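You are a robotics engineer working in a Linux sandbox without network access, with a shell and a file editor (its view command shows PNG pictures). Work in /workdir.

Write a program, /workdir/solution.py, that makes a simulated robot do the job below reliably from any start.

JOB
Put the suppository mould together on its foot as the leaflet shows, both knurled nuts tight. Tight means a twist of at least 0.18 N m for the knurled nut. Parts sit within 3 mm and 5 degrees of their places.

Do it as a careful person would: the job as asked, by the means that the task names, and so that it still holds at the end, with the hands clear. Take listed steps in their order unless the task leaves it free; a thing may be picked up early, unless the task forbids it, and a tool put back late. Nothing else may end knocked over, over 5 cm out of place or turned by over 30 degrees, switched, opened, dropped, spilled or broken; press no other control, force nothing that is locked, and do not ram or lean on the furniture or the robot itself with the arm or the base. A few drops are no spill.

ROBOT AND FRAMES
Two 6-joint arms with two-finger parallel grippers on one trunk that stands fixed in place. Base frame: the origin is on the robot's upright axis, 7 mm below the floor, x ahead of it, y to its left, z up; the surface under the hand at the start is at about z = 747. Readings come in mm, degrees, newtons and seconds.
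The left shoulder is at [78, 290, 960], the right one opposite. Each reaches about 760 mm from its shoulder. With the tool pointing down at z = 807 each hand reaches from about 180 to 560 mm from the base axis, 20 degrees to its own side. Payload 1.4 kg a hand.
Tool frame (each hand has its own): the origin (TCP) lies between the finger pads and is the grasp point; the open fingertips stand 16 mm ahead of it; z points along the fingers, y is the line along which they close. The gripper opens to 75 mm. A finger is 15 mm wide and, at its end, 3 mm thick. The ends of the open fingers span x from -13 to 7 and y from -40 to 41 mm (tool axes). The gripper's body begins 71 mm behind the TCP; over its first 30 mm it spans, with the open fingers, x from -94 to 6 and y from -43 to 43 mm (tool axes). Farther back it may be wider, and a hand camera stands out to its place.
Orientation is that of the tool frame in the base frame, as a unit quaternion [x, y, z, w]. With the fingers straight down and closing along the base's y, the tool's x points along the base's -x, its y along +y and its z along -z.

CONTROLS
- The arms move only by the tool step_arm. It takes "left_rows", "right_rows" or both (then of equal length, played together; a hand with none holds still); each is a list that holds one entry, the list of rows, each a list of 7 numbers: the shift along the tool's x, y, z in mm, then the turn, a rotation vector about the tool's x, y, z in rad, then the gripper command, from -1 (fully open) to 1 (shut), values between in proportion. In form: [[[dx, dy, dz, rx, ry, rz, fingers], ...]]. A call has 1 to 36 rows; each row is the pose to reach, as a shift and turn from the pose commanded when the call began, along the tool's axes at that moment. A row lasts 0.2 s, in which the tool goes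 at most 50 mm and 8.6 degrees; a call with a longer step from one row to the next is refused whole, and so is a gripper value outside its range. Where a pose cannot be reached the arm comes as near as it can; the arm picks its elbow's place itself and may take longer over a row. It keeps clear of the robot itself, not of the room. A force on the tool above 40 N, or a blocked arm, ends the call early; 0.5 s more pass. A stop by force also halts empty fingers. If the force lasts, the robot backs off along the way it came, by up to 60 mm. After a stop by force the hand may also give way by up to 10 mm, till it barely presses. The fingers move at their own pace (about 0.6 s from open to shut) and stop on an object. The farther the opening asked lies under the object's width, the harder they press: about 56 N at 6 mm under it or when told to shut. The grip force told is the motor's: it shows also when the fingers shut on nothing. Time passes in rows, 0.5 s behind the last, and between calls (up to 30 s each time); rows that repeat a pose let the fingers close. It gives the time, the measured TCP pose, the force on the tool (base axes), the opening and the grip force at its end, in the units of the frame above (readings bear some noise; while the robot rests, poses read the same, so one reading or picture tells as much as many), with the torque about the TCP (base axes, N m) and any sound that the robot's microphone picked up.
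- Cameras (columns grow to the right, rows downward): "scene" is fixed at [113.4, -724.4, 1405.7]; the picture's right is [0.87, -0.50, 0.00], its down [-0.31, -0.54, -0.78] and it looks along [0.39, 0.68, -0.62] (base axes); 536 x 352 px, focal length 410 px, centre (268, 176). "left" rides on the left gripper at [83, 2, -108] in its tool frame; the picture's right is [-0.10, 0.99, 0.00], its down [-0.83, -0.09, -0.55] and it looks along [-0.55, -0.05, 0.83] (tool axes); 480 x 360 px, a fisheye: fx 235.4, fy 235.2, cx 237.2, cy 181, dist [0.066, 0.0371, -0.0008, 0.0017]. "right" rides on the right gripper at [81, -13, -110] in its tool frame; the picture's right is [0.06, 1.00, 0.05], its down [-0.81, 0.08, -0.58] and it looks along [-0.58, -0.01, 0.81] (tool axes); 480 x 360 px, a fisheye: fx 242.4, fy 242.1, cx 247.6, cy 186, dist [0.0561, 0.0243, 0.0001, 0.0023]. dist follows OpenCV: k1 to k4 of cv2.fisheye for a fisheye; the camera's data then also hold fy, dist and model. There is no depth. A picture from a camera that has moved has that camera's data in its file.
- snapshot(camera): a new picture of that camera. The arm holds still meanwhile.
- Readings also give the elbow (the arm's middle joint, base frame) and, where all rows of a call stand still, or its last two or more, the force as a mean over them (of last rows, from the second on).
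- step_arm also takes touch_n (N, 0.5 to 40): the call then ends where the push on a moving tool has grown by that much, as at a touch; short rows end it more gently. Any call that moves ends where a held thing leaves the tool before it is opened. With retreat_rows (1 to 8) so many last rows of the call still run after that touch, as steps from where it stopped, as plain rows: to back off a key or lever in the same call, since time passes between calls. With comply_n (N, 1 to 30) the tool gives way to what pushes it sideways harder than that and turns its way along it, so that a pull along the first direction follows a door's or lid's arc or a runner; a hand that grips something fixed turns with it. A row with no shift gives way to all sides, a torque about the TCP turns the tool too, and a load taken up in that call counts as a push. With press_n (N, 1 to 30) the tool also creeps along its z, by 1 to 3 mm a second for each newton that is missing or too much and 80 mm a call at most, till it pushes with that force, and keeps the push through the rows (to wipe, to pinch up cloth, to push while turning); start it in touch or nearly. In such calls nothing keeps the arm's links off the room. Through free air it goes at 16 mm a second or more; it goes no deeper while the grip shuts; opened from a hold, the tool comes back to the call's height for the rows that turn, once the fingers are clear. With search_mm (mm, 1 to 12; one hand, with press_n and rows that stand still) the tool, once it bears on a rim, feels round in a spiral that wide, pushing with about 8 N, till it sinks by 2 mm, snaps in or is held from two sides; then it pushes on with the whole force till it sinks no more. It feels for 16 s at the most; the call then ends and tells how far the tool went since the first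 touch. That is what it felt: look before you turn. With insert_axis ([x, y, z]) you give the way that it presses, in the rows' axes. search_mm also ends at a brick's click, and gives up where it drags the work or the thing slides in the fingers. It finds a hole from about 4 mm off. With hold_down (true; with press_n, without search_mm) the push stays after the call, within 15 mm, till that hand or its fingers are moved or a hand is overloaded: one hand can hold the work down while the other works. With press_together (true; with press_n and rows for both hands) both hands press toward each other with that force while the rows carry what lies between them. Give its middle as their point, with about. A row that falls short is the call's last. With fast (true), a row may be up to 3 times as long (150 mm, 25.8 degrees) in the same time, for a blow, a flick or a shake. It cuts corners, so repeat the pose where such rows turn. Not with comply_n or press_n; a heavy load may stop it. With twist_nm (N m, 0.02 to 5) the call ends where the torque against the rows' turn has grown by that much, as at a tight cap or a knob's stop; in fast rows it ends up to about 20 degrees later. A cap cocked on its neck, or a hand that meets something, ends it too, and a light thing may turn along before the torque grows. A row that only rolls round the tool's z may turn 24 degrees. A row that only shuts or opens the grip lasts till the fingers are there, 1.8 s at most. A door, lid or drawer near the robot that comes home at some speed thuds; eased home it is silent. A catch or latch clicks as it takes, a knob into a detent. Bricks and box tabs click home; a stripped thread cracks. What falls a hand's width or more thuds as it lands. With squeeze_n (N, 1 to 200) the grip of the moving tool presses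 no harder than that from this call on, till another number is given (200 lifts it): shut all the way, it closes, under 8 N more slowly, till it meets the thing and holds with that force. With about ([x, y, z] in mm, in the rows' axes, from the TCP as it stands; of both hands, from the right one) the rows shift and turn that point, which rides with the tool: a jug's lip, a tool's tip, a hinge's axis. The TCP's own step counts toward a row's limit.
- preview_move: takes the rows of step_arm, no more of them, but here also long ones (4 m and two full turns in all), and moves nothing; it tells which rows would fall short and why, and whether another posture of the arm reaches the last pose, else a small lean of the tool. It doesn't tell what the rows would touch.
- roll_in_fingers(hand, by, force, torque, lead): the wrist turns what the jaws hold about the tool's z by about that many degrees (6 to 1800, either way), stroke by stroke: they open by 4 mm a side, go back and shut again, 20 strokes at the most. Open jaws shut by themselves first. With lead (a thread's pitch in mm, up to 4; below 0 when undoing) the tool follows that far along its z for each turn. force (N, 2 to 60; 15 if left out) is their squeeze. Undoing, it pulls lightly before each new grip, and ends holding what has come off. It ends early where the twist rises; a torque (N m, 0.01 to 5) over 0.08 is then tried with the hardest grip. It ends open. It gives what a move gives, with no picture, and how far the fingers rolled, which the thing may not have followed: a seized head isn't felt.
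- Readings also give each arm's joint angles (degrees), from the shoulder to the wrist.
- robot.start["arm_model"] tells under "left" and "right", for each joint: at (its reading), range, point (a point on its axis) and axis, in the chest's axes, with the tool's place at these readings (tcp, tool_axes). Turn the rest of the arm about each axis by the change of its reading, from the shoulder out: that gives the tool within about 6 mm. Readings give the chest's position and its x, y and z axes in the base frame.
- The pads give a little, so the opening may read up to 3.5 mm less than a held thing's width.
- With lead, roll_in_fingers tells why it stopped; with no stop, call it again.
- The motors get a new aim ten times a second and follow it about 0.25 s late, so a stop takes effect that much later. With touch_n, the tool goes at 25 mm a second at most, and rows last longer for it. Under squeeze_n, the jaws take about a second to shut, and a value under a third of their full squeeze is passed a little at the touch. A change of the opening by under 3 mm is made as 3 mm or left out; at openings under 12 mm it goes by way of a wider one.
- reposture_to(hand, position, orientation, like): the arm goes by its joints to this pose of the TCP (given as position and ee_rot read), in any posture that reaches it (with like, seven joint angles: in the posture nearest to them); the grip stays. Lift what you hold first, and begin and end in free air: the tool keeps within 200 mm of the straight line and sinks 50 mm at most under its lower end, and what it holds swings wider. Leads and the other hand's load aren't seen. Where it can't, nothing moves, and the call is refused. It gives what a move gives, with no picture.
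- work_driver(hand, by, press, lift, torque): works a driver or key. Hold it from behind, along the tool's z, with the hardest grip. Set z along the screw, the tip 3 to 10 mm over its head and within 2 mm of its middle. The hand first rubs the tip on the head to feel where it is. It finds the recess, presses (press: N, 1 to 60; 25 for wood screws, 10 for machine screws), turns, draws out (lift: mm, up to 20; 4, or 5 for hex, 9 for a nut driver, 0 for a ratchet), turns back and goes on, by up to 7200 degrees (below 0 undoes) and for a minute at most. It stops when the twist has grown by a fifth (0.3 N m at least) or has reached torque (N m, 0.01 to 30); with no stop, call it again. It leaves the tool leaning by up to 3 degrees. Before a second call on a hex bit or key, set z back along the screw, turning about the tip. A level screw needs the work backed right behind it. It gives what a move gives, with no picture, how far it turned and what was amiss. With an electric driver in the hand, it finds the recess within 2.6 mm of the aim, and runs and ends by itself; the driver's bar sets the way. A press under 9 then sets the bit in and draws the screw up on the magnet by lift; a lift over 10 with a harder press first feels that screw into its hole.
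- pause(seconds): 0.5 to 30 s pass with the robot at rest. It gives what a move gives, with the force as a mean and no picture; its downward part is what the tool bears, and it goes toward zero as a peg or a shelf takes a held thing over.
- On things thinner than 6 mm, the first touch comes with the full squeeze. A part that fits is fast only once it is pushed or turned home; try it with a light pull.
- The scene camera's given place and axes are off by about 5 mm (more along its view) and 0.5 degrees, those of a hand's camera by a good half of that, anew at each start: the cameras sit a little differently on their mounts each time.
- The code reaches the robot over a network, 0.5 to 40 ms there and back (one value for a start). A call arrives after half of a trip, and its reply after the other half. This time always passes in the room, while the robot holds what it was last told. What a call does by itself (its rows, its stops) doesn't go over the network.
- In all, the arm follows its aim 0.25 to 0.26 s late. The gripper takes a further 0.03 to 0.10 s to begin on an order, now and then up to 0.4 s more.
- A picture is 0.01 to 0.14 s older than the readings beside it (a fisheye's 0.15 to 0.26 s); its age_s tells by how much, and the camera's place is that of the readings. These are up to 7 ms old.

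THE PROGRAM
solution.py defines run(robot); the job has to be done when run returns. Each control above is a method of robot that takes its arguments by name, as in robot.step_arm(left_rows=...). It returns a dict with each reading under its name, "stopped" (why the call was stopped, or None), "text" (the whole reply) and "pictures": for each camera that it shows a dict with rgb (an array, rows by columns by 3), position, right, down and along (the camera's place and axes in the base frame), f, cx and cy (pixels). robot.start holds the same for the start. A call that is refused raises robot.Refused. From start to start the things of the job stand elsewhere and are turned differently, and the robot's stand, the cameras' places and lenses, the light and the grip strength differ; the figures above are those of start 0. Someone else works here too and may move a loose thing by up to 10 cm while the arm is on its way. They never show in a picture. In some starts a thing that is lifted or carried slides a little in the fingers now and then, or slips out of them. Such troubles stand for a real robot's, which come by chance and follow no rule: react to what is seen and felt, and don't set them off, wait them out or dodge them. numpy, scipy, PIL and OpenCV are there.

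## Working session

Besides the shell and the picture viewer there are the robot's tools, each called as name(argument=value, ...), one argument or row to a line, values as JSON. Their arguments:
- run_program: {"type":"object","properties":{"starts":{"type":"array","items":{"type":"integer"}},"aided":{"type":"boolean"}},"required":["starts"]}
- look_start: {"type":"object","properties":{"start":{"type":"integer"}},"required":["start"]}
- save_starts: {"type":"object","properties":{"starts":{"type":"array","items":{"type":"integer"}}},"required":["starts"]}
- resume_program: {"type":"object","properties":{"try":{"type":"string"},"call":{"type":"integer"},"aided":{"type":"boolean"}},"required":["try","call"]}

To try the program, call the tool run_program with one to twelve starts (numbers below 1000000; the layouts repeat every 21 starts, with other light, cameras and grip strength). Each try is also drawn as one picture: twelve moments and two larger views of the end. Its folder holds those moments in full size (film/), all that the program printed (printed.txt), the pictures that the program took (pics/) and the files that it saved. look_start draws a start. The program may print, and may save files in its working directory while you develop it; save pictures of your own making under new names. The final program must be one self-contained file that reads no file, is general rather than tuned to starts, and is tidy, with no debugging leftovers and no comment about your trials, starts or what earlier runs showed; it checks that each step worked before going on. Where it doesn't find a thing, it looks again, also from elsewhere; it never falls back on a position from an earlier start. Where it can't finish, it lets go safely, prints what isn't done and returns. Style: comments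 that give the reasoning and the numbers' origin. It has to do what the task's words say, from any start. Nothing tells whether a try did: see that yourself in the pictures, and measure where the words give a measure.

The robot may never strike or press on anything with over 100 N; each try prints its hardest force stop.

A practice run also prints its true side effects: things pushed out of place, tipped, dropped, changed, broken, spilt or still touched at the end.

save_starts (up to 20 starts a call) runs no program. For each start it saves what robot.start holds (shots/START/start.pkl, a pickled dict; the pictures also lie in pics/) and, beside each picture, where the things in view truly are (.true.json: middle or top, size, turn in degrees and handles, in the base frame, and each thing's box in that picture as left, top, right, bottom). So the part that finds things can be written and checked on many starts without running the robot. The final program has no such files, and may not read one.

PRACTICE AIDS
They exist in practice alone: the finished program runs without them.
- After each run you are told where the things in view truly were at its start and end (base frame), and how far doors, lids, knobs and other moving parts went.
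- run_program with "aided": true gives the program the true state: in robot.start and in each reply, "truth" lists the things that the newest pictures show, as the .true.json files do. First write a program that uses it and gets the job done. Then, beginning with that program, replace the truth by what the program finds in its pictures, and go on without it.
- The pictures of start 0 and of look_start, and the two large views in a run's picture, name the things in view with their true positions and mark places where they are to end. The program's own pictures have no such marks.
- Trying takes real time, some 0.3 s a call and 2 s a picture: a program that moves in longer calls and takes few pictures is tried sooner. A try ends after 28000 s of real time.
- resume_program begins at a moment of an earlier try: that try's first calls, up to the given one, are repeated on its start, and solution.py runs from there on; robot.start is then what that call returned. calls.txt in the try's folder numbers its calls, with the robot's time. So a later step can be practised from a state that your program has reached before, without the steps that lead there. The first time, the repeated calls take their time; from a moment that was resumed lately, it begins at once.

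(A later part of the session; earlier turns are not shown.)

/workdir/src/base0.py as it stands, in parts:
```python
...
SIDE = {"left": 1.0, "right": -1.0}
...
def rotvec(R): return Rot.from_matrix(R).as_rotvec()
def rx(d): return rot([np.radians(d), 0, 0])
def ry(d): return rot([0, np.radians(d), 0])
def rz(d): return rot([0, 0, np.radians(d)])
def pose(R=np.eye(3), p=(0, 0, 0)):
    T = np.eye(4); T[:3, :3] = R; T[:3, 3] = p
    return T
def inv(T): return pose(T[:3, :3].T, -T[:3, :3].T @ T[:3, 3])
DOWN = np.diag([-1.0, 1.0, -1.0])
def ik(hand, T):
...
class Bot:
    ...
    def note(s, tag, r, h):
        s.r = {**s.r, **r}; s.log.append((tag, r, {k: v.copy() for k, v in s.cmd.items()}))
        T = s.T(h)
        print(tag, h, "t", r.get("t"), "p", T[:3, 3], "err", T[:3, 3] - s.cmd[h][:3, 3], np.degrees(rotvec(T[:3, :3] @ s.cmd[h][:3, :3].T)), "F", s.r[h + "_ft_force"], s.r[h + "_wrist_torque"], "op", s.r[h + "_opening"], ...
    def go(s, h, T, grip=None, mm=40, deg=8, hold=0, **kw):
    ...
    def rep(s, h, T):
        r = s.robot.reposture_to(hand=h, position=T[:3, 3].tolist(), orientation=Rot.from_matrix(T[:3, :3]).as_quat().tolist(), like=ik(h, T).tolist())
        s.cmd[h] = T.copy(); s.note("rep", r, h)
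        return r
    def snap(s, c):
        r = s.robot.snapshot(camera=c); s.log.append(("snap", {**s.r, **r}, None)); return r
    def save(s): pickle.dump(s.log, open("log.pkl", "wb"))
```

View /workdir/v/a.png

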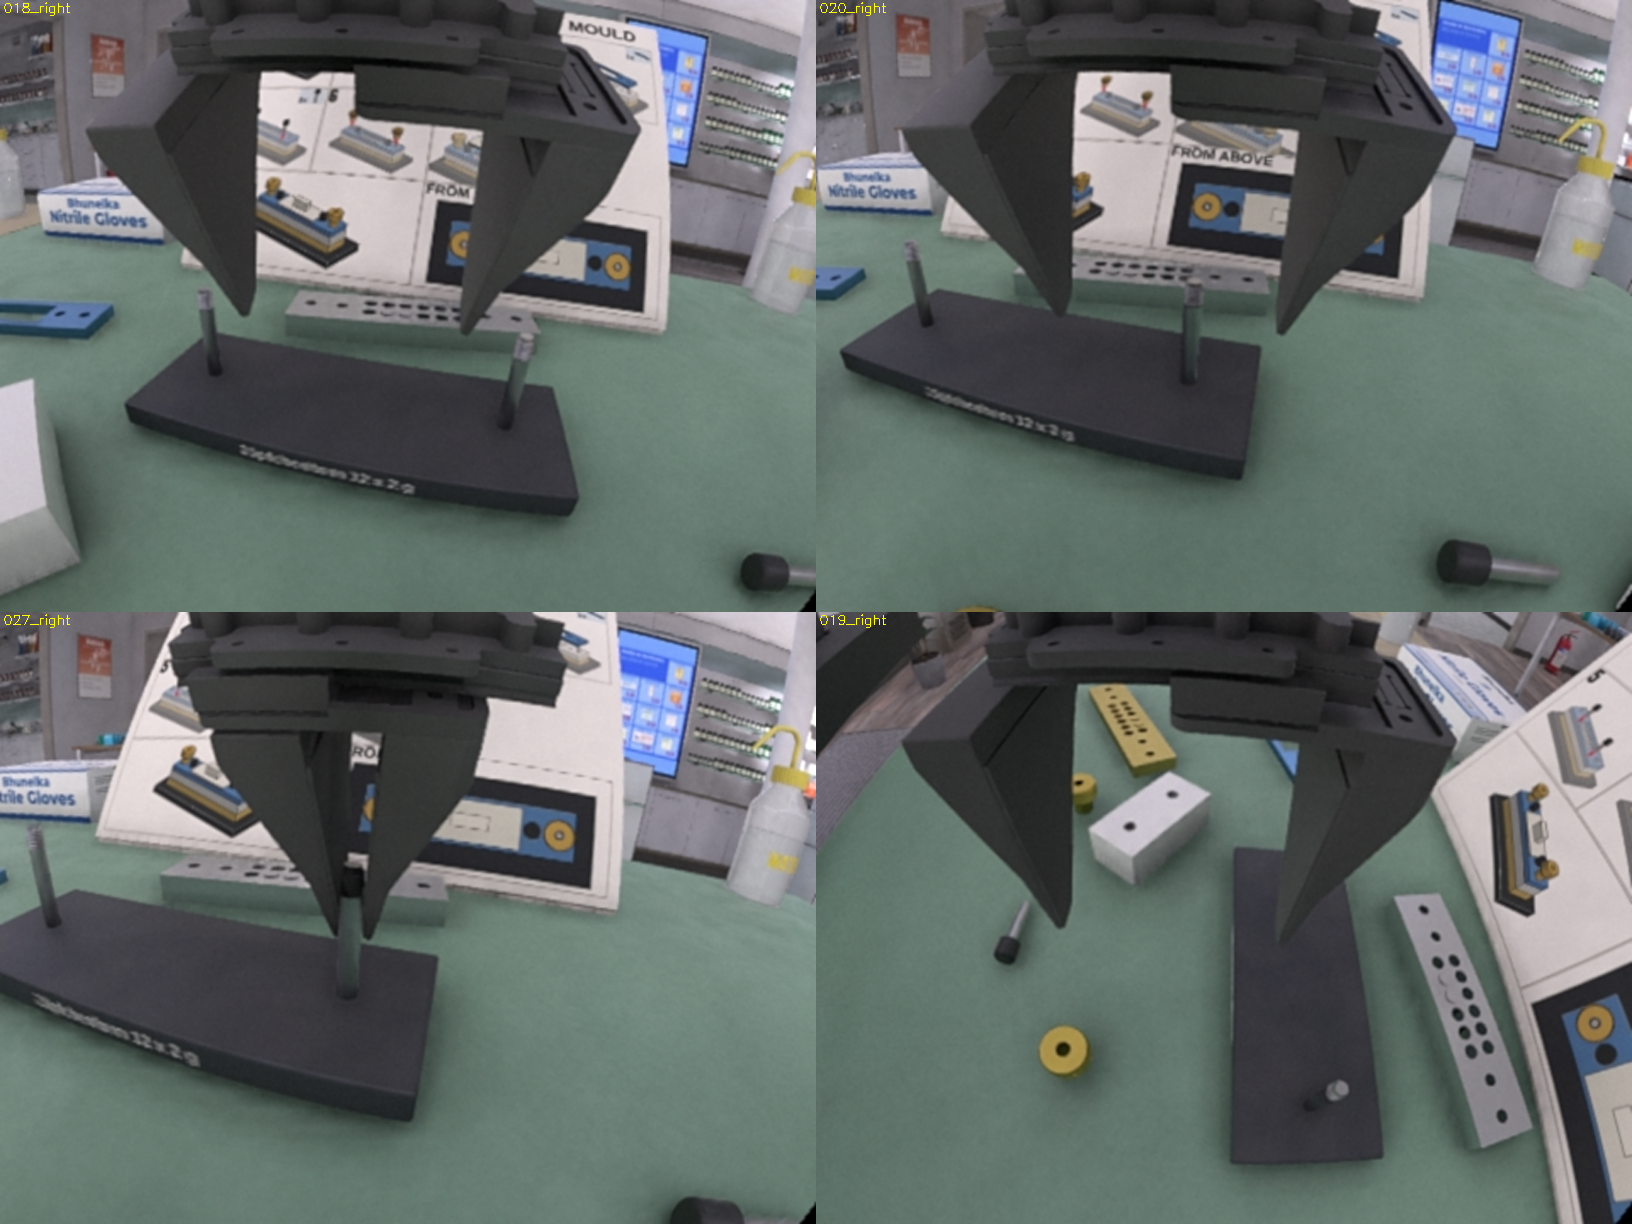

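```bash
cd /workdir && cat >> src/base0.py <<'E'
def fk(hand, q):
    s = -SIDE[hand]
    e1 = np.radians(90 - q[1]); e2 = np.radians(103.76 - q[1] - q[3]); pitch = 90 - q[1] - q[3] - q[4]; e3 = np.radians(pitch)
    A = rz(s * q[0])
    w = A @ [20 + 264 * np.cos(e1) + 252.2 * np.cos(e2) + 74 * np.cos(e3), 0, 264 * np.sin(e1) + 252.2 * np.sin(e2) + 74 * np.sin(e3)] + [60, 300 * SIDE[hand], 960]
    R = A @ ry(-90 - pitch) @ DOWN @ rx(-s * (90 - q[5])) @ rz(s * q[6])
    return pose(R, w + R @ [44.0, 0, 166.3])
E
cat > src/e1.py <<'E'
def run(robot):
    b = Bot(robot)
    h = "right"
    T0 = pose(rz(80) @ DOWN, [490, -170, 870])
    b.rep(h, T0)
    q0 = ik(h, T0); assert np.allclose(fk(h, q0), T0)
    seq = list(np.arange(.5, 4.1, .5)) + list(np.arange(3.5, -2.1, -.5)) + [-2.1, -2.2, -2.3, -2.4, -2.5, -2.6, 0]
    for j in (0, 1, 3, 4, 5, 6):
        for d in seq:
            q = q0.copy(); q[j] += d
            b.go(h, fk(h, q))
    b.rep(h, pose(ry(-30) @ DOWN, [540, -215, 850]))
    b.go(h, pose(ry(-30) @ DOWN, [540, -215, 830]))
    b.go(h, pose(ry(-30) @ DOWN, [562, -215, 830]))
    b.go(h, pose(ry(-30) @ DOWN, [562, -215, 785]))
    b.go(h, b.cmd[h], grip=0, hold=2, squeeze_n=40)
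    b.go(h, pose(ry(-30) @ DOWN, [562, -400, 785]), mm=10)
    b.go(h, pose(ry(-30) @ DOWN, [562, -350, 785]), mm=10)
    b.go(h, b.cmd[h], grip=50, hold=3)
    b.go(h, pose(ry(-30) @ DOWN, [540, -350, 880])); b.snap(h)
    b.save()
E
cat src/base0.py src/e1.py > solution.py
```

```text
(no output)
```

run_program(
  starts=[0,21],
)

```text
start 0: the program ran to its end; ended at 140 s after 173 calls; force stops 0; side effects: none; picture: runs/006_start0/film.png
truly, at the start (base frame, mm): tip plate middle [477.0, 156.0, 754.0], turned 107.0 degrees; barrel plate middle [678.0, -182.0, 756.0], turned -92.0 degrees; pouring frame middle [639.0, 132.0, 752.0], turned 96.0 degrees; guide pin middle [470.0, -330.0, 753.0], turned 166.0 degrees; guide pin middle [399.0, -88.0, 753.0], turned -11.0 degrees; dust lid middle [444.0, -413.0, 759.0], turned 111.0 degrees; knurled nut middle [439.0, -177.0, 761.0], turned 52.0 degrees; knurled nut middle [440.0, 31.0, 761.0], turned 170.0 degrees; pin block middle [496.0, -13.0, 763.0], turned -136.0 degrees; mould foot middle [574.0, -147.0, 779.0], turned -100.0 degrees
truly, at the end (base frame, mm): tip plate middle [477.0, 156.0, 754.0], turned 107.0 degrees; barrel plate middle [678.0, -182.0, 756.0], turned -92.0 degrees; pouring frame middle [639.0, 132.0, 752.0], turned 96.0 degrees; guide pin middle [470.0, -330.0, 753.0], turned 166.0 degrees; guide pin middle [399.0, -88.0, 753.0], turned -11.0 degrees; dust lid middle [444.0, -413.0, 759.0], turned 111.0 degrees; knurled nut middle [439.0, -177.0, 761.0], turned 52.0 degrees; knurled nut middle [440.0, 31.0, 761.0], turned 170.0 degrees; mould foot middle [531.0, -266.0, 779.0], turned -83.0 degrees; pin block middle [496.0, -13.0, 763.0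], turned -136.0 degrees; leaflet middle [837.0, -199.0, 890.0], turned -101.0 degrees; wash bottle middle [799.0, -652.0, 845.0], turned -97.0 degrees
 -170.4  865.8] err [-1.7 -0.2 -4.2] [ 0.   0.3 -0.6] F [3.1, 0.6, 1.0] [0.01, 0.03, -0.01] op 75.0 0.1 stop None
go right t 118.4 p [ 489.  -170.6  865.9] err [-2.5 -0.4 -4.1] [ 0.   0.5 -0.6] F [1.5, 1.2, 0.9] [0.03, -0.03, 0.0] op 75.0 0.0 stop None
go right t 119.2 p [ 489.2 -170.7  865.7] err [-2.4 -0.4 -4.3] [ 0.   0.5 -0.7] F [-0.4, -0.4, 0.1] [0.03, -0.01, -0.03] op 75.0 0.0 stop None
go right t 119.9 p [ 489.2 -170.7  865.7] err [-2.5 -0.4 -4.3] [ 0.   0.5 -0.8] F [-0.7, -0.6, -0.3] [0.0, -0.01, -0.02] op 75.0 0.1 stop None
go right t 120.6 p [ 490.5 -170.4  865.8] err [-1.2 -0.1 -4.2] [ 0.2  0.3 -0.3] F [3.1, 1.0, 0.2] [0.03, 0.02, -0.03] op 75.0 0.0 stop None
go right t 121.4 p [ 490.8 -171.1  866. ] err [-1.  -0.8 -4. ] [ 0.2  0.3 -0.5] F [2.0, 1.1, -0.7] [0.0, 0.01, -0.01] op 75.0 0.0 stop None
go right t 122.1 p [ 490.5 -170.8  865.8] err [-1.4 -0.5 -4.2] [-0.1  0.2 -0.5] F [-0.2, 0.5, -0.1] [0.02, -0.02, -0.03] op 75.0 0.1 stop None
go right t 122.9 p [ 490.5 -170.7  865.8] err [-1.5 -0.4 -4.2] [ 0.   0.3 -0.6] F [0.3, 0.2, -0.3] [0.04, 0.0, -0.03] op 75.0 0.1 stop None
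go right t 123.6 p [ 488.9 -169.8  866.2] err [-1.1  0.2 -3.8] [0.  0.2 0.3] F [3.7, 0.9, 0.2] [0.01, -0.01, 0.01] op 75.0 0.0 stop None
rep right t 124.8 p [ 539.4 -214.3  844.4] err [-0.6  0.7 -5.6] [-0.1  0.6  0.6] F [4.5, 1.3, -0.5] [-0.04, 0.03, 0.0] op 75.0 0.1 stop None
go right t 125.5 p [ 543.3 -213.9  838.6] err [3.3 1.1 8.6] [ 0.1 -1.1  0.5] F [0.1, 0.8, 0.7] [0.0, 0.05, 0.0] op 75.0 0.1 stop None
go right t 126.3 p [ 560.1 -214.7  831.5] err [-1.9  0.3  1.5] [-0.  -0.4  0.1] F [-3.9, -1.3, 1.0] [0.03, -0.05, -0.03] op 75.0 0.0 stop None
go right t 127.2 p [ 565.4 -213.1  792.1] err [3.4 1.9 7.1] [ 0.1 -1.   0. ] F [0.2, -0.1, 0.5] [-0.02, 0.01, 0.0] op 75.0 0.0 stop None
go right t 130.4 p [ 563.3 -218.5  789.1] err [ 1.3 -3.5  4.1] [-0.7 -0.5 -0.3] F [0.3, -1.0, 2.2] [0.2, 0.08, 0.05] op 7.4 33.9 stop None
go right t 135.3 p [ 562.  -337.9  781. ] err [ 0.  62.1 -4. ] [7.7 0.2 6. ] F [-0.3, 12.3, 0.5] [-0.49, -0.11, -0.19] op 4.4 31.9 stop None
go right t 137.0 p [ 562.8 -341.4  781.3] err [ 0.8  8.6 -3.7] [ 1.9 -0.1  1.2] F [5.5, 0.9, -0.4] [-0.08, 0.04, -0.07] op 2.8 28.9 stop None
go right t 139.1 p [ 562.3 -338.5  780.9] err [ 0.3 11.5 -4.1] [ 2.4 -0.2  1.3] F [0.6, 0.7, 0.8] [-0.09, 0.04, 0.0] op 50.4 0.1 stop None
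go right t 140.3 p [ 535.8 -346.9  869.3] err [ -4.2   3.1 -10.7] [ 0.6  0.9 -0.2] F [0.4, -0.6, -1.5] [0.03, -0.02, 0.02] op 50.6 0.0 stop None

start 21: the program ran to its end; ended at 132 s after 173 calls; force stops 0; side effects: none; picture: runs/006_start21/film.png
truly, at the start (base frame, mm): tip plate middle [477.0, 156.0, 754.0], turned 107.0 degrees; barrel plate middle [678.0, -182.0, 756.0], turned -92.0 degrees; pouring frame middle [639.0, 132.0, 752.0], turned 96.0 degrees; guide pin middle [470.0, -330.0, 753.0], turned 166.0 degrees; guide pin middle [399.0, -88.0, 753.0], turned -11.0 degrees; dust lid middle [444.0, -413.0, 759.0], turned 111.0 degrees; knurled nut middle [439.0, -177.0, 761.0], turned 52.0 degrees; knurled nut middle [440.0, 31.0, 761.0], turned 170.0 degrees; pin block middle [496.0, -13.0, 763.0], turned -136.0 degrees
truly, at the end (base frame, mm): tip plate middle [477.0, 156.0, 754.0], turned 107.0 degrees; barrel plate middle [678.0, -182.0, 756.0], turned -92.0 degrees; pouring frame middle [639.0, 132.0, 752.0], turned 96.0 degrees; guide pin middle [470.0, -330.0, 753.0], turned 166.0 degrees; guide pin middle [399.0, -88.0, 753.0], turned -11.0 degrees; dust lid middle [444.0, -413.0, 759.0], turned 111.0 degrees; knurled nut middle [439.0, -177.0, 761.0], turned 52.0 degrees; knurled nut middle [440.0, 31.0, 761.0], turned 170.0 degrees; mould foot middle [530.0, -208.0, 779.0], turned -76.0 degrees; leaflet middle [837.0, -199.0, 890.0], turned -101.0 degrees; pin block middle [496.0, -13.0, 763.0], turned -136.0 degrees; wash bottle middle [799.0, -652.0, 845.0], turned -97.0 degrees
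 75.2 0.1 stop None
go right t 111.5 p [ 490.4 -170.3  867.9] err [-1.1 -0.1 -2.1] [ 0.1  0.1 -0.5] F [1.7, 1.2, 0.4] [0.01, 0.02, -0.01] op 75.2 0.1 stop None
go right t 112.2 p [ 490.5 -170.6  867.8] err [-1.1 -0.3 -2.2] [ 0.1  0.1 -0.5] F [2.5, 1.6, 0.7] [-0.04, 0.02, -0.02] op 75.2 0.0 stop None
go right t 112.9 p [ 490.7 -170.7  866.8] err [-1.  -0.4 -3.2] [ 0.1  0.1 -0.6] F [2.9, 1.9, 0.0] [-0.01, 0.04, -0.02] op 75.2 0.0 stop None
go right t 113.6 p [ 490.7 -170.7  866.9] err [-1.  -0.4 -3.1] [ 0.1  0.1 -0.7] F [1.7, 0.9, -0.1] [-0.02, 0.01, 0.0] op 75.2 0.0 stop None
go right t 114.3 p [ 490.6 -170.6  866.8] err [-1.2 -0.3 -3.2] [-0.1  0.1 -0.8] F [-0.5, -0.1, 0.9] [-0.01, 0.0, -0.02] op 75.2 0.0 stop None
go right t 115.0 p [ 490.3 -171.5  867.4] err [-1.6 -1.2 -2.6] [ 0.   0.3 -0.4] F [-1.8, 0.3, -0.9] [-0.01, -0.01, -0.03] op 75.2 0.1 stop None
go right t 115.7 p [ 490.2 -171.5  867.4] err [-1.8 -1.2 -2.6] [ 0.   0.3 -0.5] F [-0.9, -0.2, -0.5] [0.0, -0.01, -0.03] op 75.2 0.1 stop None
go right t 116.4 p [ 488.9 -170.   867.2] err [-1.1  0.  -2.8] [-0.1  0.3  0.4] F [-4.4, -2.0, -1.3] [0.02, 0.01, 0.01] op 75.2 0.1 stop None
rep right t 117.5 p [ 540.3 -213.3  845. ] err [ 0.3  1.7 -5. ] [0.1 0.6 0.5] F [2.2, 0.2, -0.2] [0.01, 0.09, 0.04] op 75.2 0.0 stop None
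go right t 118.2 p [ 543.9 -212.9  839.7] err [3.9 2.1 9.7] [ 0.4 -1.   0.5] F [0.2, 0.9, 2.1] [-0.03, 0.03, 0.07] op 75.2 0.0 stop None
go right t 118.9 p [ 561.5 -212.1  832.5] err [-0.5  2.9  2.5] [ 0.3 -0.4  0.3] F [-4.3, 0.1, -0.3] [0.01, -0.05, 0.0] op 75.2 0.1 stop None
go right t 119.8 p [ 565.1 -210.8  793.7] err [3.1 4.2 8.7] [ 0.4 -0.9  0.3] F [-0.7, -0.2, 0.2] [-0.02, 0.02, 0.02] op 75.2 0.1 stop None
go right t 123.1 p [ 564.2 -218.2  791.2] err [ 2.2 -3.2  6.2] [-0.7 -0.5 -0.7] F [-0.7, 0.1, 1.0] [-0.01, 0.07, -0.04] op 7.2 46.2 stop None
go right t 127.9 p [ 562.4 -399.1  789.8] err [0.4 0.9 4.8] [ 0.6 -0.7 -0.3] F [0.6, -0.2, 0.3] [0.06, 0.02, 0.01] op 0.0 0.0 stop stopped in row 19 (right hand): the held thing left the tool; the commanded pose is now the measured one
go right t 129.4 p [ 559.2 -349.5  783.4] err [-2.8  0.5 -1.6] [0.8 0.3 0.1] F [4.1, -0.5, -1.8] [0.04, 0.04, 0.04] op 0.0 0.0 stop None
go right t 131.3 p [ 558.8 -350.1  782.4] err [-3.2 -0.1 -2.6] [0.9 0.3 0.1] F [0.5, -0.3, 0.7] [0.0, 0.01, 0.0] op 50.4 0.1 stop None
go right t 132.4 p [ 537.6 -348.7  874.1] err [-2.4  1.3 -5.9] [ 0.9  0.5 -0.1] F [2.1, 0.2, -1.3] [0.02, -0.04, -0.01] op 50.4 0.0 stop None
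```

```bash
cd /workdir; cat > t1.py <<'E'
import sys,glob; sys.path.insert(0,'src')
from base0 import *
np.set_printoptions(linewidth=200)
for f in sorted(glob.glob('runs/00[67]*/log.pkl')):
    L=pickle.load(open(f,'rb'))[2:]
    n=27
    for k,j in enumerate((0,1,3,4,5,6)):
        S=L[k*n:(k+1)*n]
        qc=np.array([ik('right',c['right']) for _,r,c in S]); qm=np.array([r['right_joint angles'] for _,r,c in S])
        if k==0: print('  ',qc[:,j]-qc[-1,j])
        print(j,(qm-qc)[:,j]); print('    others move',np.ptp(qm,axis=0),'err',(qm-qc)[-1])
E
python3 t1.py
```

```text
   [ 0.5  1.   1.5  2.   2.5  3.   3.5  4.   3.5  3.   2.5  2.   1.5  1.   0.5  0.  -0.5 -1.  -1.5 -2.  -2.1 -2.2 -2.3 -2.4 -2.5 -2.6  0. ]
0 [-0.  -0.2 -0.1 -0.  -0.2 -0.2 -0.2 -0.   0.2  0.4  0.5  0.4  0.3  0.4  0.4  0.3  0.5  0.2  0.3  0.4  0.4  0.4  0.5  0.4  0.3  0.2 -0.3]
    others move [6.4 0.7 0.  0.7 0.7 0.3 0.2] err [-0.3  0.   0.  -0.3  0.2  0.   0.1]
1 [-0.6 -0.4 -0.6 -0.7 -0.6 -0.8 -0.5 -0.4  0.1  0.5  1.   1.4  1.1  1.4  1.3  1.5  1.7  1.6  1.4  1.4  1.5  1.3  1.3  1.4  1.5  1.4 -0.7]
    others move [0.2 4.8 0.  0.6 0.9 0.1 0.1] err [-0.  -0.7  0.  -0.5 -0.1  0.   0.1]
3 [-0.5 -0.3  0.3 -0.2 -0.3 -0.6 -0.2 -0.5 -0.1  0.1 -0.7 -0.2  0.1  0.6  0.5  0.2  0.5 -0.3  0.1 -0.2 -0.3 -0.7 -0.4 -0.4 -0.3 -0.4  1.3]
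    others move [0.2 0.7 0.  6.5 1.4 0.2 0. ] err [-0.2  0.1  0.   1.3 -0.8  0.   0.1]
4 [-0.5 -1.1 -0.5 -1.  -0.6 -1.  -0.4 -0.9 -0.3 -0.1 -0.   0.4 -0.2  0.2 -0.   0.4  0.2 -0.1  0.2  0.5  0.6  0.4  0.1  0.2  0.3 -0.3 -1.1]
    others move [0.1 0.1 0.  1.1 6.1 0.1 0.1] err [-0.   0.   0.   0.5 -1.1  0.1  0.1]
5 [-0.4 -0.2  0.  -0.5 -0.4 -0.2 -0.7 -0.5 -0.1  0.5  0.5  0.6  0.4  0.5  0.6  0.4  0.5  0.6  0.4  0.6  0.7  0.4  0.5  0.6  0.4  0.5 -0.2]
    others move [0.2 0.1 0.  0.4 0.3 5.6 0.1] err [-0.   0.   0.   0.2 -0.3 -0.2  0.1]
6 [-0.1 -0.4 -0.4 -0.3 -0.1 -0.6 -0.5 -0.4  0.1  0.4  0.3  0.4  0.4  0.5  0.5  0.5  0.6  0.6  0.6  0.6  0.7  0.8  0.3  0.3  0.5  0.6 -0.3]
    others move [0.2 0.1 0.  0.6 0.4 0.1 5.7] err [ 0.1  0.   0.   0.8 -0.7 -0.1 -0.3]
   [ 0.5  1.   1.5  2.   2.5  3.   3.5  4.   3.5  3.   2.5  2.   1.5  1.   0.5  0.  -0.5 -1.  -1.5 -2.  -2.1 -2.2 -2.3 -2.4 -2.5 -2.6  0. ]
0 [-0.1 -0.2 -0.1 -0.1 -0.1 -0.1 -0.1 -0.2  0.1  0.4  0.3  0.3  0.4  0.3  0.2  0.3  0.3  0.3  0.2  0.2  0.3  0.4  0.3  0.3  0.3  0.3 -0.2]
    others move [6.1 0.1 0.  0.2 0.3 0.2 0.2] err [-0.2 -0.6  0.   0.3 -0.2 -0.1  0.1]
1 [-0.5 -0.2 -0.7 -0.9 -0.7 -0.6 -0.6 -0.9 -0.3  0.1  0.6  1.1  1.4  1.4  1.6  1.4  1.1  1.5  1.3  1.2  1.4  1.5  1.6  1.7  1.3  1.4 -1. ]
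    others move [0.2 4.4 0.  0.6 0.7 0.1 0.2] err [-0.  -1.   0.  -0.3 -0.1  0.  -0.1]
3 [-0.4 -0.4  0.2 -0.3 -0.2 -0.7 -0.1 -0.1  0.3 -0.   0.1 -0.5 -0.1  0.3  0.5  0.4  0.5  0.4  0.8  1.   1.1  0.3  0.4  0.6  0.6  0.7 -0.5]
    others move [0.2 0.8 0.  5.8 0.9 0.1 0.1] err [-0.   0.   0.  -0.5 -0.3  0.  -0.1]
4 [-0.6 -0.9 -1.  -0.9 -0.8 -0.7 -0.7 -0.7 -0.4 -0.3 -0.4  0.2 -0.   0.1  0.3  0.3  0.4  0.1  0.4 -0.1 -0.   0.1  0.2  0.6  0.3  0.1 -0.2]
    others move [0.2 0.2 0.  1.4 5.8 0.1 0.1] err [-0.   0.   0.  -0.4 -0.2  0.  -0.1]
5 [-0.4 -0.4 -0.4 -0.3 -0.4 -0.4 -0.4 -0.4  0.1  0.4  0.5  0.7  0.4  0.5  0.5  0.7  0.6  0.6  0.6  0.6  0.4  0.5  0.6  0.7  0.5  0.6 -0.5]
    others move [0.2 0.1 0.  1.2 0.6 5.6 0. ] err [-0.   0.   0.   1.1 -0.8 -0.5 -0.1]
6 [-0.4 -0.4 -0.8 -0.5 -0.4 -0.1 -0.6 -0.4 -0.   0.2  0.7  0.5  0.4  0.3  0.7  0.7  0.6  0.5  0.4  0.5  0.5  0.6  0.7  0.8  0.3  0.4 -0.3]
    others move [0.2 0.1 0.  0.4 0.7 0.4 5.8] err [ 0.1  0.   0.   0.6 -0.3  0.  -0.3]
```

```bash
cd /workdir; cat >> src/base0.py <<'E'
JJ = [0, 1, 3, 4, 5, 6]
def jac(hand, q):
    T = fk(hand, q); J = np.zeros((6, 6))
    for k, j in enumerate(JJ):
        d = np.array(q, float); d[j] += .01
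        U = fk(hand, d)
        J[:3, k] = (U[:3, 3] - T[:3, 3]) / 1000; J[3:, k] = rotvec(U[:3, :3] @ T[:3, :3].T)
    return J / np.radians(.01)
E
cat > src/e1.py <<'E'
def run(robot):
    b = Bot(robot)
    h = "right"
    T0 = pose(rz(80) @ DOWN, [490, -170, 870])
    b.rep(h, T0)
    for i in range(5): b.go(h, T0)
    for i in range(3): b.go(h, T0, hold=10)
    b.note("pause", robot.pause(seconds=20), h)
    def sh(d): 
        T = b.cmd[h].copy(); T[:3, 3] += d; return T
    for i in range(6): b.go(h, sh([0, .02, 0]), hold=8)
    for i in range(6): b.go(h, sh([0, .3, 0]), hold=8)
    for i in range(8): b.go(h, sh([0, 1, 0]), mm=.1, hold=8)
    for i in range(10): b.go(h, sh([-.5, 0, 0]), mm=.1, hold=8)
    for i in range(10): b.go(h, sh([0, 0, -2]), mm=.2, hold=8)
    b.save()
E
cat src/base0.py src/e1.py > solution.py; cat > t1.py <<'E'
import sys,glob; sys.path.insert(0,'src')
from base0 import *
np.set_printoptions(linewidth=200,formatter={'float':lambda x:f'{x:5.2f}'})
f=sorted(glob.glob('runs/*/log.pkl'))[-1]
L=pickle.load(open(f,'rb'))[1:]
p0=L[0][2]['right'][:3,3]
for tag,r,c in L:
    if c is None: continue
    qc=ik('right',c['right']); qm=np.array(r['right_joint angles'])
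    tau=-jac('right',qm).T@np.r_[r['right_ft_force'],r['right_wrist_torque']]
    print(tag[:2],f"{r['t']:5.1f}",c['right'][:3,3]-p0,np.array(r['right_position'])-p0,(qc-qm)[JJ],tau)
E
```

```text
(no output)
```

run_program(
  starts=[0],
  aided=true,
)

```text
start 0: the program ran to its end; ended at 169 s after 50 calls; force stops 0; side effects: none; picture: runs/007_start0/film.png
truly, at the start (base frame, mm): tip plate middle [477.0, 156.0, 754.0], turned 107.0 degrees; barrel plate middle [678.0, -182.0, 756.0], turned -92.0 degrees; pouring frame middle [639.0, 132.0, 752.0], turned 96.0 degrees; guide pin middle [470.0, -330.0, 753.0], turned 166.0 degrees; guide pin middle [399.0, -88.0, 753.0], turned -11.0 degrees; dust lid middle [444.0, -413.0, 759.0], turned 111.0 degrees; knurled nut middle [439.0, -177.0, 761.0], turned 52.0 degrees; knurled nut middle [440.0, 31.0, 761.0], turned 170.0 degrees; pin block middle [496.0, -13.0, 763.0], turned -136.0 degrees; mould foot middle [574.0, -147.0, 779.0], turned -100.0 degrees
truly, at the end (base frame, mm): tip plate middle [477.0, 156.0, 754.0], turned 107.0 degrees; barrel plate middle [678.0, -182.0, 756.0], turned -92.0 degrees; pouring frame middle [639.0, 132.0, 752.0], turned 96.0 degrees; guide pin middle [470.0, -330.0, 753.0], turned 166.0 degrees; guide pin middle [399.0, -88.0, 753.0], turned -11.0 degrees; dust lid middle [444.0, -413.0, 759.0], turned 111.0 degrees; knurled nut middle [439.0, -177.0, 761.0], turned 52.0 degrees; knurled nut middle [440.0, 31.0, 761.0], turned 170.0 degrees; mould foot middle [574.0, -147.0, 779.0], turned -100.0 degrees; pin block middle [496.0, -13.0, 763.0], turned -136.0 degrees; leaflet middle [837.0, -199.0, 890.0], turned -101.0 degrees
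o right t 105.3 p [ 489.5 -160.4  873.3] err [ 1.  -0.3  3.3] [ 0.2 -0.3  0.2] F [-2.2, -1.6, 0.1] [0.0, -0.04, 0.02] op 75.0 0.1 stop None
go right t 108.5 p [ 489.4 -160.1  873.3] err [ 1.4 -0.   3.3] [ 0.2 -0.3  0.2] F [-0.1, -0.8, -0.4] [0.02, -0.01, 0.03] op 75.0 0.1 stop None
go right t 111.6 p [ 488.3 -160.4  871.5] err [ 0.8 -0.3  1.5] [ 0.2 -0.   0.2] F [1.6, 0.1, 0.2] [0.03, 0.04, 0.04] op 75.0 0.1 stop None
go right t 114.8 p [ 488.  -160.1  871.4] err [ 1.  -0.   1.4] [ 0.2 -0.   0.2] F [0.8, 0.0, -0.5] [0.02, 0.03, 0.03] op 75.0 0.0 stop None
go right t 117.9 p [ 487.8 -160.2  871.3] err [ 1.3 -0.1  1.3] [0.1 0.1 0.2] F [1.0, 0.0, -0.1] [0.01, 0.01, 0.0] op 75.0 0.1 stop None
go right t 121.1 p [ 486.1 -160.8  869.4] err [ 0.1 -0.7 -0.6] [-0.   0.4  0.2] F [1.9, 0.7, 0.1] [0.02, 0.05, 0.04] op 75.0 0.2 stop None
go right t 124.2 p [ 484.6 -161.4  867.4] err [-0.9 -1.3 -2.6] [-0.1  0.7  0.2] F [2.2, -0.1, -0.2] [-0.01, 0.04, 0.03] op 75.0 0.1 stop None
go right t 127.4 p [ 484.3 -161.4  866.9] err [-0.7 -1.3 -3.1] [-0.2  0.7  0.2] F [2.6, 1.6, 0.5] [-0.03, 0.01, 0.02] op 75.0 0.1 stop None
go right t 131.5 p [ 484.1 -161.3  864.9] err [-0.9 -1.2 -3.1] [-0.2  0.7  0.2] F [0.9, 0.9, -0.5] [0.01, 0.03, -0.02] op 75.0 0.1 stop None
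go right t 135.7 p [ 484.1 -161.3  863.3] err [-0.9 -1.2 -2.7] [-0.1  0.7  0.2] F [2.1, 0.4, 0.5] [0.01, 0.01, 0.0] op 75.0 0.1 stop None
go right t 139.8 p [ 483.9 -160.8  861.7] err [-1.1 -0.7 -2.3] [-0.1  0.7  0.2] F [1.7, 1.1, 0.5] [0.02, 0.04, 0.01] op 75.0 0.0 stop None
go right t 143.9 p [ 484.3 -160.7  861.3] err [-0.7 -0.6 -0.7] [-0.1  0.5  0.2] F [2.1, -0.4, 0.1] [-0.03, 0.04, 0.06] op 75.0 0.1 stop None
go right t 148.1 p [ 485.1 -160.8  860.9] err [ 0.1 -0.7  0.9] [-0.1  0.2  0. ] F [1.6, -0.2, 0.8] [0.01, 0.02, -0.03] op 75.0 0.1 stop None
go right t 152.2 p [ 484.8 -160.2  858.3] err [-0.2 -0.1  0.3] [0.  0.2 0.2] F [1.5, 0.5, 0.2] [0.0, 0.04, 0.03] op 75.0 0.0 stop None
go right t 156.4 p [ 485.2 -160.3  857.5] err [ 0.2 -0.2  1.5] [0.  0.2 0.1] F [1.1, 0.6, 0.0] [0.01, 0.0, -0.01] op 75.0 0.1 stop None
go right t 160.5 p [ 484.8 -160.4  855.5] err [-0.2 -0.3  1.5] [0.  0.2 0.1] F [1.9, 0.8, 0.4] [0.02, 0.03, 0.0] op 75.0 0.1 stop None
go right t 164.7 p [ 484.5 -160.4  853.3] err [-0.5 -0.3  1.3] [0.  0.2 0.2] F [0.8, 0.9, 0.7] [0.0, 0.01, 0.01] op 75.0 0.1 stop None
go right t 168.8 p [ 485.5 -160.3  852.5] err [ 0.5 -0.2  2.5] [ 0.2 -0.   0.2] F [0.3, -0.3, -0.1] [-0.01, 0.0, 0.0] op 75.0 0.0 stop None
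```

```bash
cd /workdir; python3 t1.py
```

```text
re   1.3 [ 0.00  0.00  0.00] [-2.00  2.30  3.20] [-0.29  0.59 -0.20 -0.29  0.10 -0.29] [ 0.03 -0.24 -1.17 -1.20  0.07 -0.23]
go   2.0 [ 0.00  0.00  0.00] [-1.60  1.80  3.30] [-0.19  0.59 -0.20 -0.19  0.10 -0.39] [-0.29 -0.52 -0.99 -0.77  0.23 -0.19]
go   2.8 [ 0.00  0.00  0.00] [-1.60  1.80  3.30] [-0.19  0.59 -0.20 -0.19  0.10 -0.39] [ 0.04 -0.73 -1.21 -0.88  0.10 -0.16]
go   3.5 [ 0.00  0.00  0.00] [-1.60  1.80  3.30] [-0.19  0.59 -0.20 -0.19  0.10 -0.39] [-0.05 -0.46 -0.93 -0.77  0.08 -0.14]
go   4.3 [ 0.00  0.00  0.00] [-1.60  1.80  3.30] [-0.19  0.59 -0.20 -0.19  0.10 -0.39] [ 0.35 -0.27 -0.86 -0.79 -0.09 -0.14]
go   5.0 [ 0.00  0.00  0.00] [-1.60  1.80  3.30] [-0.19  0.59 -0.20 -0.19  0.10 -0.39] [-0.11 -0.60 -1.08 -0.83  0.13 -0.16]
go   7.8 [ 0.00  0.00  0.00] [-1.60  1.80  3.30] [-0.19  0.59 -0.20 -0.19  0.10 -0.39] [ 0.00 -0.43 -0.90 -0.76  0.07 -0.12]
go  10.5 [ 0.00  0.00  0.00] [-1.60  1.80  3.30] [-0.19  0.59 -0.20 -0.19  0.10 -0.39] [ 0.08 -0.51 -0.89 -0.68  0.02 -0.12]
go  13.2 [ 0.00  0.00  0.00] [-1.60  1.80  3.30] [-0.19  0.59 -0.20 -0.19  0.10 -0.39] [ 0.10 -0.60 -1.00 -0.74  0.05 -0.14]
pa  33.8 [ 0.00  0.00  0.00] [-1.60  1.80  3.30] [-0.19  0.59 -0.20 -0.19  0.10 -0.39] [ 0.08 -0.44 -0.75 -0.55  0.05 -0.09]
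go  36.1 [ 0.00  0.02  0.00] [-1.60  1.80  3.30] [-0.19  0.60 -0.20 -0.19  0.10 -0.39] [-0.27 -0.49 -0.97 -0.78  0.18 -0.15]
go  38.5 [ 0.00  0.04  0.00] [-1.60  1.80  3.30] [-0.19  0.60 -0.21 -0.19  0.10 -0.39] [ 0.19 -0.51 -1.15 -0.96 -0.01 -0.15]
go  40.8 [ 0.00  0.06  0.00] [-1.60  1.80  3.30] [-0.19  0.60 -0.21 -0.19  0.10 -0.39] [-0.06 -0.32 -0.56 -0.42  0.06 -0.08]
go  43.2 [ 0.00  0.08  0.00] [-1.60  1.80  3.30] [-0.18  0.60 -0.22 -0.19  0.10 -0.38] [-0.19 -0.37 -0.75 -0.63  0.09 -0.09]
go  45.5 [ 0.00  0.10  0.00] [-1.60  1.80  3.30] [-0.18  0.61 -0.22 -0.19  0.10 -0.38] [ 0.18 -0.33 -0.82 -0.71  0.02 -0.14]
go  47.9 [ 0.00  0.12  0.00] [-1.60  1.80  3.30] [-0.18  0.61 -0.22 -0.18  0.10 -0.38] [ 0.03 -0.46 -0.93 -0.73  0.06 -0.14]
go  50.2 [ 0.00  0.42  0.00] [-1.60  1.80  3.30] [-0.15  0.64 -0.28 -0.16  0.10 -0.35] [-0.12 -0.54 -1.01 -0.79  0.12 -0.15]
go  52.5 [ 0.00  0.72  0.00] [-1.60  1.80  3.30] [-0.11  0.67 -0.34 -0.13  0.10 -0.31] [-0.12 -0.19 -0.77 -0.76  0.13 -0.16]
go  54.9 [ 0.00  1.02  0.00] [-1.30  2.30  3.70] [-0.18  0.61 -0.20 -0.10  0.10 -0.28] [ 0.18 -0.68 -1.15 -0.85  0.02 -0.13]
go  57.2 [ 0.00  1.32  0.00] [-1.30  2.30  3.70] [-0.14  0.64 -0.26 -0.08  0.10 -0.24] [ 0.12 -0.47 -1.12 -0.96  0.05 -0.17]
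go  59.6 [ 0.00  1.62  0.00] [-1.30  2.30  3.70] [-0.11  0.67 -0.32 -0.05  0.10 -0.21] [-0.12 -0.34 -0.80 -0.67  0.15 -0.15]
go  61.9 [ 0.00  1.92  0.00] [-1.40  2.60  3.70] [-0.08  0.71 -0.38 -0.02  0.10 -0.18] [ 0.30 -0.04 -0.44 -0.48 -0.08 -0.06]
go  66.3 [ 0.00  2.92  0.00] [-0.60  3.10  3.40] [ 0.04  0.62 -0.29 -0.03  0.10 -0.06] [ 0.30 -0.45 -0.86 -0.68 -0.04 -0.14]
go  70.6 [ 0.00  3.92  0.00] [-0.10  3.80  3.50] [ 0.05  0.63 -0.29  0.06  0.10  0.05] [ 0.29 -0.61 -1.11 -0.86 -0.00 -0.13]
go  74.8 [ 0.00  4.92  0.00] [-0.40  4.20  3.70] [ 0.06  0.75 -0.50  0.05  0.10  0.16] [ 0.06 -0.40 -0.64 -0.45  0.05 -0.05]
go  78.9 [ 0.00  5.92  0.00] [ 0.50  5.40  3.50] [ 0.07  0.57 -0.21  0.04  0.10  0.27] [ 0.58  0.17 -0.45 -0.63 -0.20 -0.05]
go  83.3 [ 0.00  6.92  0.00] [ 0.50  5.50  3.10] [ 0.19  0.58 -0.42  0.13  0.10  0.39] [ 0.24 -0.73 -1.27 -0.97  0.03 -0.13]
go  87.4 [ 0.00  7.92  0.00] [ 0.10  7.50  2.70] [ 0.10  0.60 -0.43  0.13  0.10  0.30] [-0.01 -0.29 -1.04 -1.01  0.04 -0.08]
go  91.8 [ 0.00  8.92  0.00] [-0.60  8.00  2.70] [ 0.11  0.72 -0.64  0.12  0.10  0.31] [ 0.27 -0.45 -1.00 -0.86 -0.05 -0.09]
go  95.9 [ 0.00  9.92  0.00] [ 0.10  8.30  3.20] [ 0.22  0.74 -0.46  0.12  0.10  0.42] [ 0.01 -0.66 -1.27 -1.02  0.07 -0.16]
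go  99.0 [-0.50  9.92  0.00] [-0.30  9.00  3.30] [ 0.14  0.60 -0.20  0.01  0.10  0.34] [ 0.30  0.06 -0.20 -0.28 -0.13  0.01]
go 102.2 [-1.00  9.92  0.00] [-0.50  9.70  3.30] [ 0.07  0.45 -0.04 -0.11  0.10  0.27] [-0.22  0.06 -0.08 -0.12  0.07  0.01]
go 105.3 [-1.50  9.92  0.00] [-0.50  9.60  3.30] [ 0.09  0.31  0.31 -0.22  0.10  0.29] [ 0.36 -0.15 -0.62 -0.60 -0.12 -0.06]
go 108.5 [-2.00  9.92  0.00] [-0.60  9.90  3.30] [ 0.11  0.17  0.47 -0.34  0.10  0.31] [ 0.30 -0.19 -0.18 -0.07 -0.09  0.03]
go 111.6 [-2.50  9.92  0.00] [-1.70  9.60  1.50] [ 0.14  0.03  0.32 -0.25  0.10  0.34] [ 0.14  0.19  0.41  0.33 -0.05  0.11]
go 114.8 [-3.00  9.92  0.00] [-2.00  9.90  1.40] [ 0.06 -0.11  0.57 -0.36  0.10  0.26] [ 0.08 -0.17  0.06  0.17 -0.00  0.06]
go 117.9 [-3.50  9.92  0.00] [-2.20  9.80  1.30] [ 0.08 -0.25  0.72 -0.47  0.10  0.28] [ 0.14  0.03  0.21  0.22 -0.05  0.04]
go 121.1 [-4.00  9.92  0.00] [-3.90  9.20 -0.60] [ 0.11 -0.39  0.47 -0.48  0.10  0.31] [-0.07  0.19  0.51  0.44  0.02  0.12]
go 124.2 [-4.50  9.92  0.00] [-5.40  8.60 -2.60] [ 0.13 -0.53  0.22 -0.39  0.10  0.33] [ 0.32  0.06  0.44  0.44 -0.14  0.13]
go 127.4 [-5.00  9.92  0.00] [-5.70  8.60 -3.10] [ 0.16 -0.66  0.36 -0.50  0.10  0.36] [-0.34  0.47  0.89  0.69  0.03  0.12]
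go 131.5 [-5.00  9.92 -2.00] [-5.90  8.70 -5.10] [ 0.16 -0.61  0.32 -0.41  0.10  0.26] [-0.24 -0.12  0.18  0.27  0.12  0.01]
go 135.7 [-5.00  9.92 -4.00] [-5.90  8.70 -6.70] [ 0.16 -0.45  0.16 -0.32  0.10  0.26] [ 0.12  0.41  0.67  0.48 -0.08  0.09]
go 139.8 [-5.00  9.92 -6.00] [-6.10  9.20 -8.30] [ 0.06 -0.38  0.10 -0.32  0.10  0.26] [-0.24  0.38  0.62  0.44  0.07  0.08]
go 143.9 [-5.00  9.92 -8.00] [-5.70  9.30 -8.70] [ 0.06 -0.31  0.34 -0.53  0.10  0.26] [ 0.40  0.17  0.46  0.38 -0.21  0.15]
go 148.1 [-5.00  9.92 -10.00] [-4.90  9.20 -9.10] [ 0.16 -0.24  0.66 -0.73  0.10  0.26] [ 0.34  0.46  0.54  0.30 -0.15  0.04]
go 152.2 [-5.00  9.92 -12.00] [-5.20  9.80 -11.70] [ 0.06 -0.16  0.39 -0.42  0.10  0.26] [-0.03  0.21  0.44  0.34 -0.01  0.09]
go 156.4 [-5.00  9.92 -14.00] [-4.80  9.70 -12.50] [ 0.06 -0.08  0.60 -0.62  0.10  0.26] [-0.09  0.13  0.35  0.30  0.03  0.03]
go 160.5 [-5.00  9.92 -16.00] [-5.20  9.60 -14.50] [ 0.06  0.00  0.41 -0.51  0.10  0.26] [-0.07  0.37  0.64  0.47  0.01  0.08]
go 164.7 [-5.00  9.92 -18.00] [-5.50  9.60 -16.70] [ 0.06  0.09  0.21 -0.40  0.10  0.26] [-0.28  0.40  0.45  0.24  0.06  0.04]
go 168.8 [-5.00  9.92 -20.00] [-4.50  9.70 -17.50] [ 0.06  0.18  0.31 -0.39  0.10  0.26] [ 0.17 -0.03  0.02  0.04 -0.07  0.02]
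```

```bash
cd /workdir; cat >> src/base0.py <<'E'
LO = np.array([-100, -20, -1, 28, -83, 12, -112.]); HI = np.array([100, 112, 1, 160, 83, 168, 112.])
def ok(hand, T):
    q = ik(hand, T)
    return q is not None and (q > LO).all() and (q < HI).all()
def jgo(s, h, T, grip=None):
    if grip is not None: s.grip[h] = 1 - 2 * grip / 75
    q0, q1 = ik(h, s.cmd[h]), ik(h, T)
    n = int(np.clip(np.ceil(np.abs(q1 - q0).sum() / 7), 2, 34))
    rows = []
    for i in range(n):
        D = inv(s.cmd[h]) @ fk(h, q0 + (q1 - q0) * (i + 1) / n)
        rows.append([*map(float, D[:3, 3]), *map(float, rotvec(D[:3, :3])), s.grip[h]])
    r = s.robot.step_arm(**{h + "_rows": [rows + rows[-1:] * 2]})
    s.cmd[h] = T.copy(); s.note("jgo", r, h)
def park(h): return pose(rz(30 * SIDE[h]) @ DOWN, [270, 430 * SIDE[h], 970])
E
cat > src/e1.py <<'E'
def run(robot):
    import io, contextlib
    with contextlib.redirect_stdout(io.StringIO()):
        run2(robot)
def run2(robot):
    b = Bot(robot); rng = np.random.default_rng(0)
    for h in SIDE: b.rep(h, park(h))
    things = {}
    for r in (robot.start, b.snap("scene")):
        for t in r["truth"]:
            if t["name"] not in ("leaflet", "wash bottle"): things[tuple(t["centre"])] = t
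    things = list(things.values())
    for h in SIDE:
        for t in things:
            c = np.array(t["centre"])
            if c[1] * SIDE[h] < 0 and not (t["name"] == "mould foot" and abs(c[1]) < 100): continue
            big = t["size"][0] > 150
            for k in range(5 if big else 2):
                for it in range(3000):
                    R = rz(rng.uniform(-150, 150)) @ ry(rng.uniform(-45, 15)) @ rx(rng.uniform(-15, 15) * (1 + it / 1500)) @ DOWN
                    p = c - R @ [rng.uniform(-25, 25), 0, rng.uniform(50, 130 + it / 30)]
                    T = pose(R, p)
                    low = min((p + R @ v)[2] for v in ([0, 40, 16], [0, -40, 16], [95, 0, -90]))
                    near = [u["foot_top_z"][1] for u in things if np.hypot(*(np.array(u["centre"]) - p)[:2]) < 170]
                    if ok(h, T) and low > max(near + [770]) + 25 and p[0] < 660: break
                else: continue
                U = T.copy(); U[2, 3] = max(T[2, 3], 900)
                if not ik(h, U) is not None: U = T
                try:
                    jgo(b, h, U); jgo(b, h, T); b.snap(h); jgo(b, h, U)
                except robot.Refused: b.rep(h, U)
        b.rep(h, pose(ry(-20) @ DOWN, [330, 330 * SIDE[h], 880]))
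        for o in (75, 45, 25, 12, 0, 75):
            b.go(h, b.cmd[h], grip=o, hold=3); b.snap(h)
        b.rep(h, park(h))
    b.save()
E
cat src/base0.py src/e1.py > solution.py
```

```text
(no output)
```

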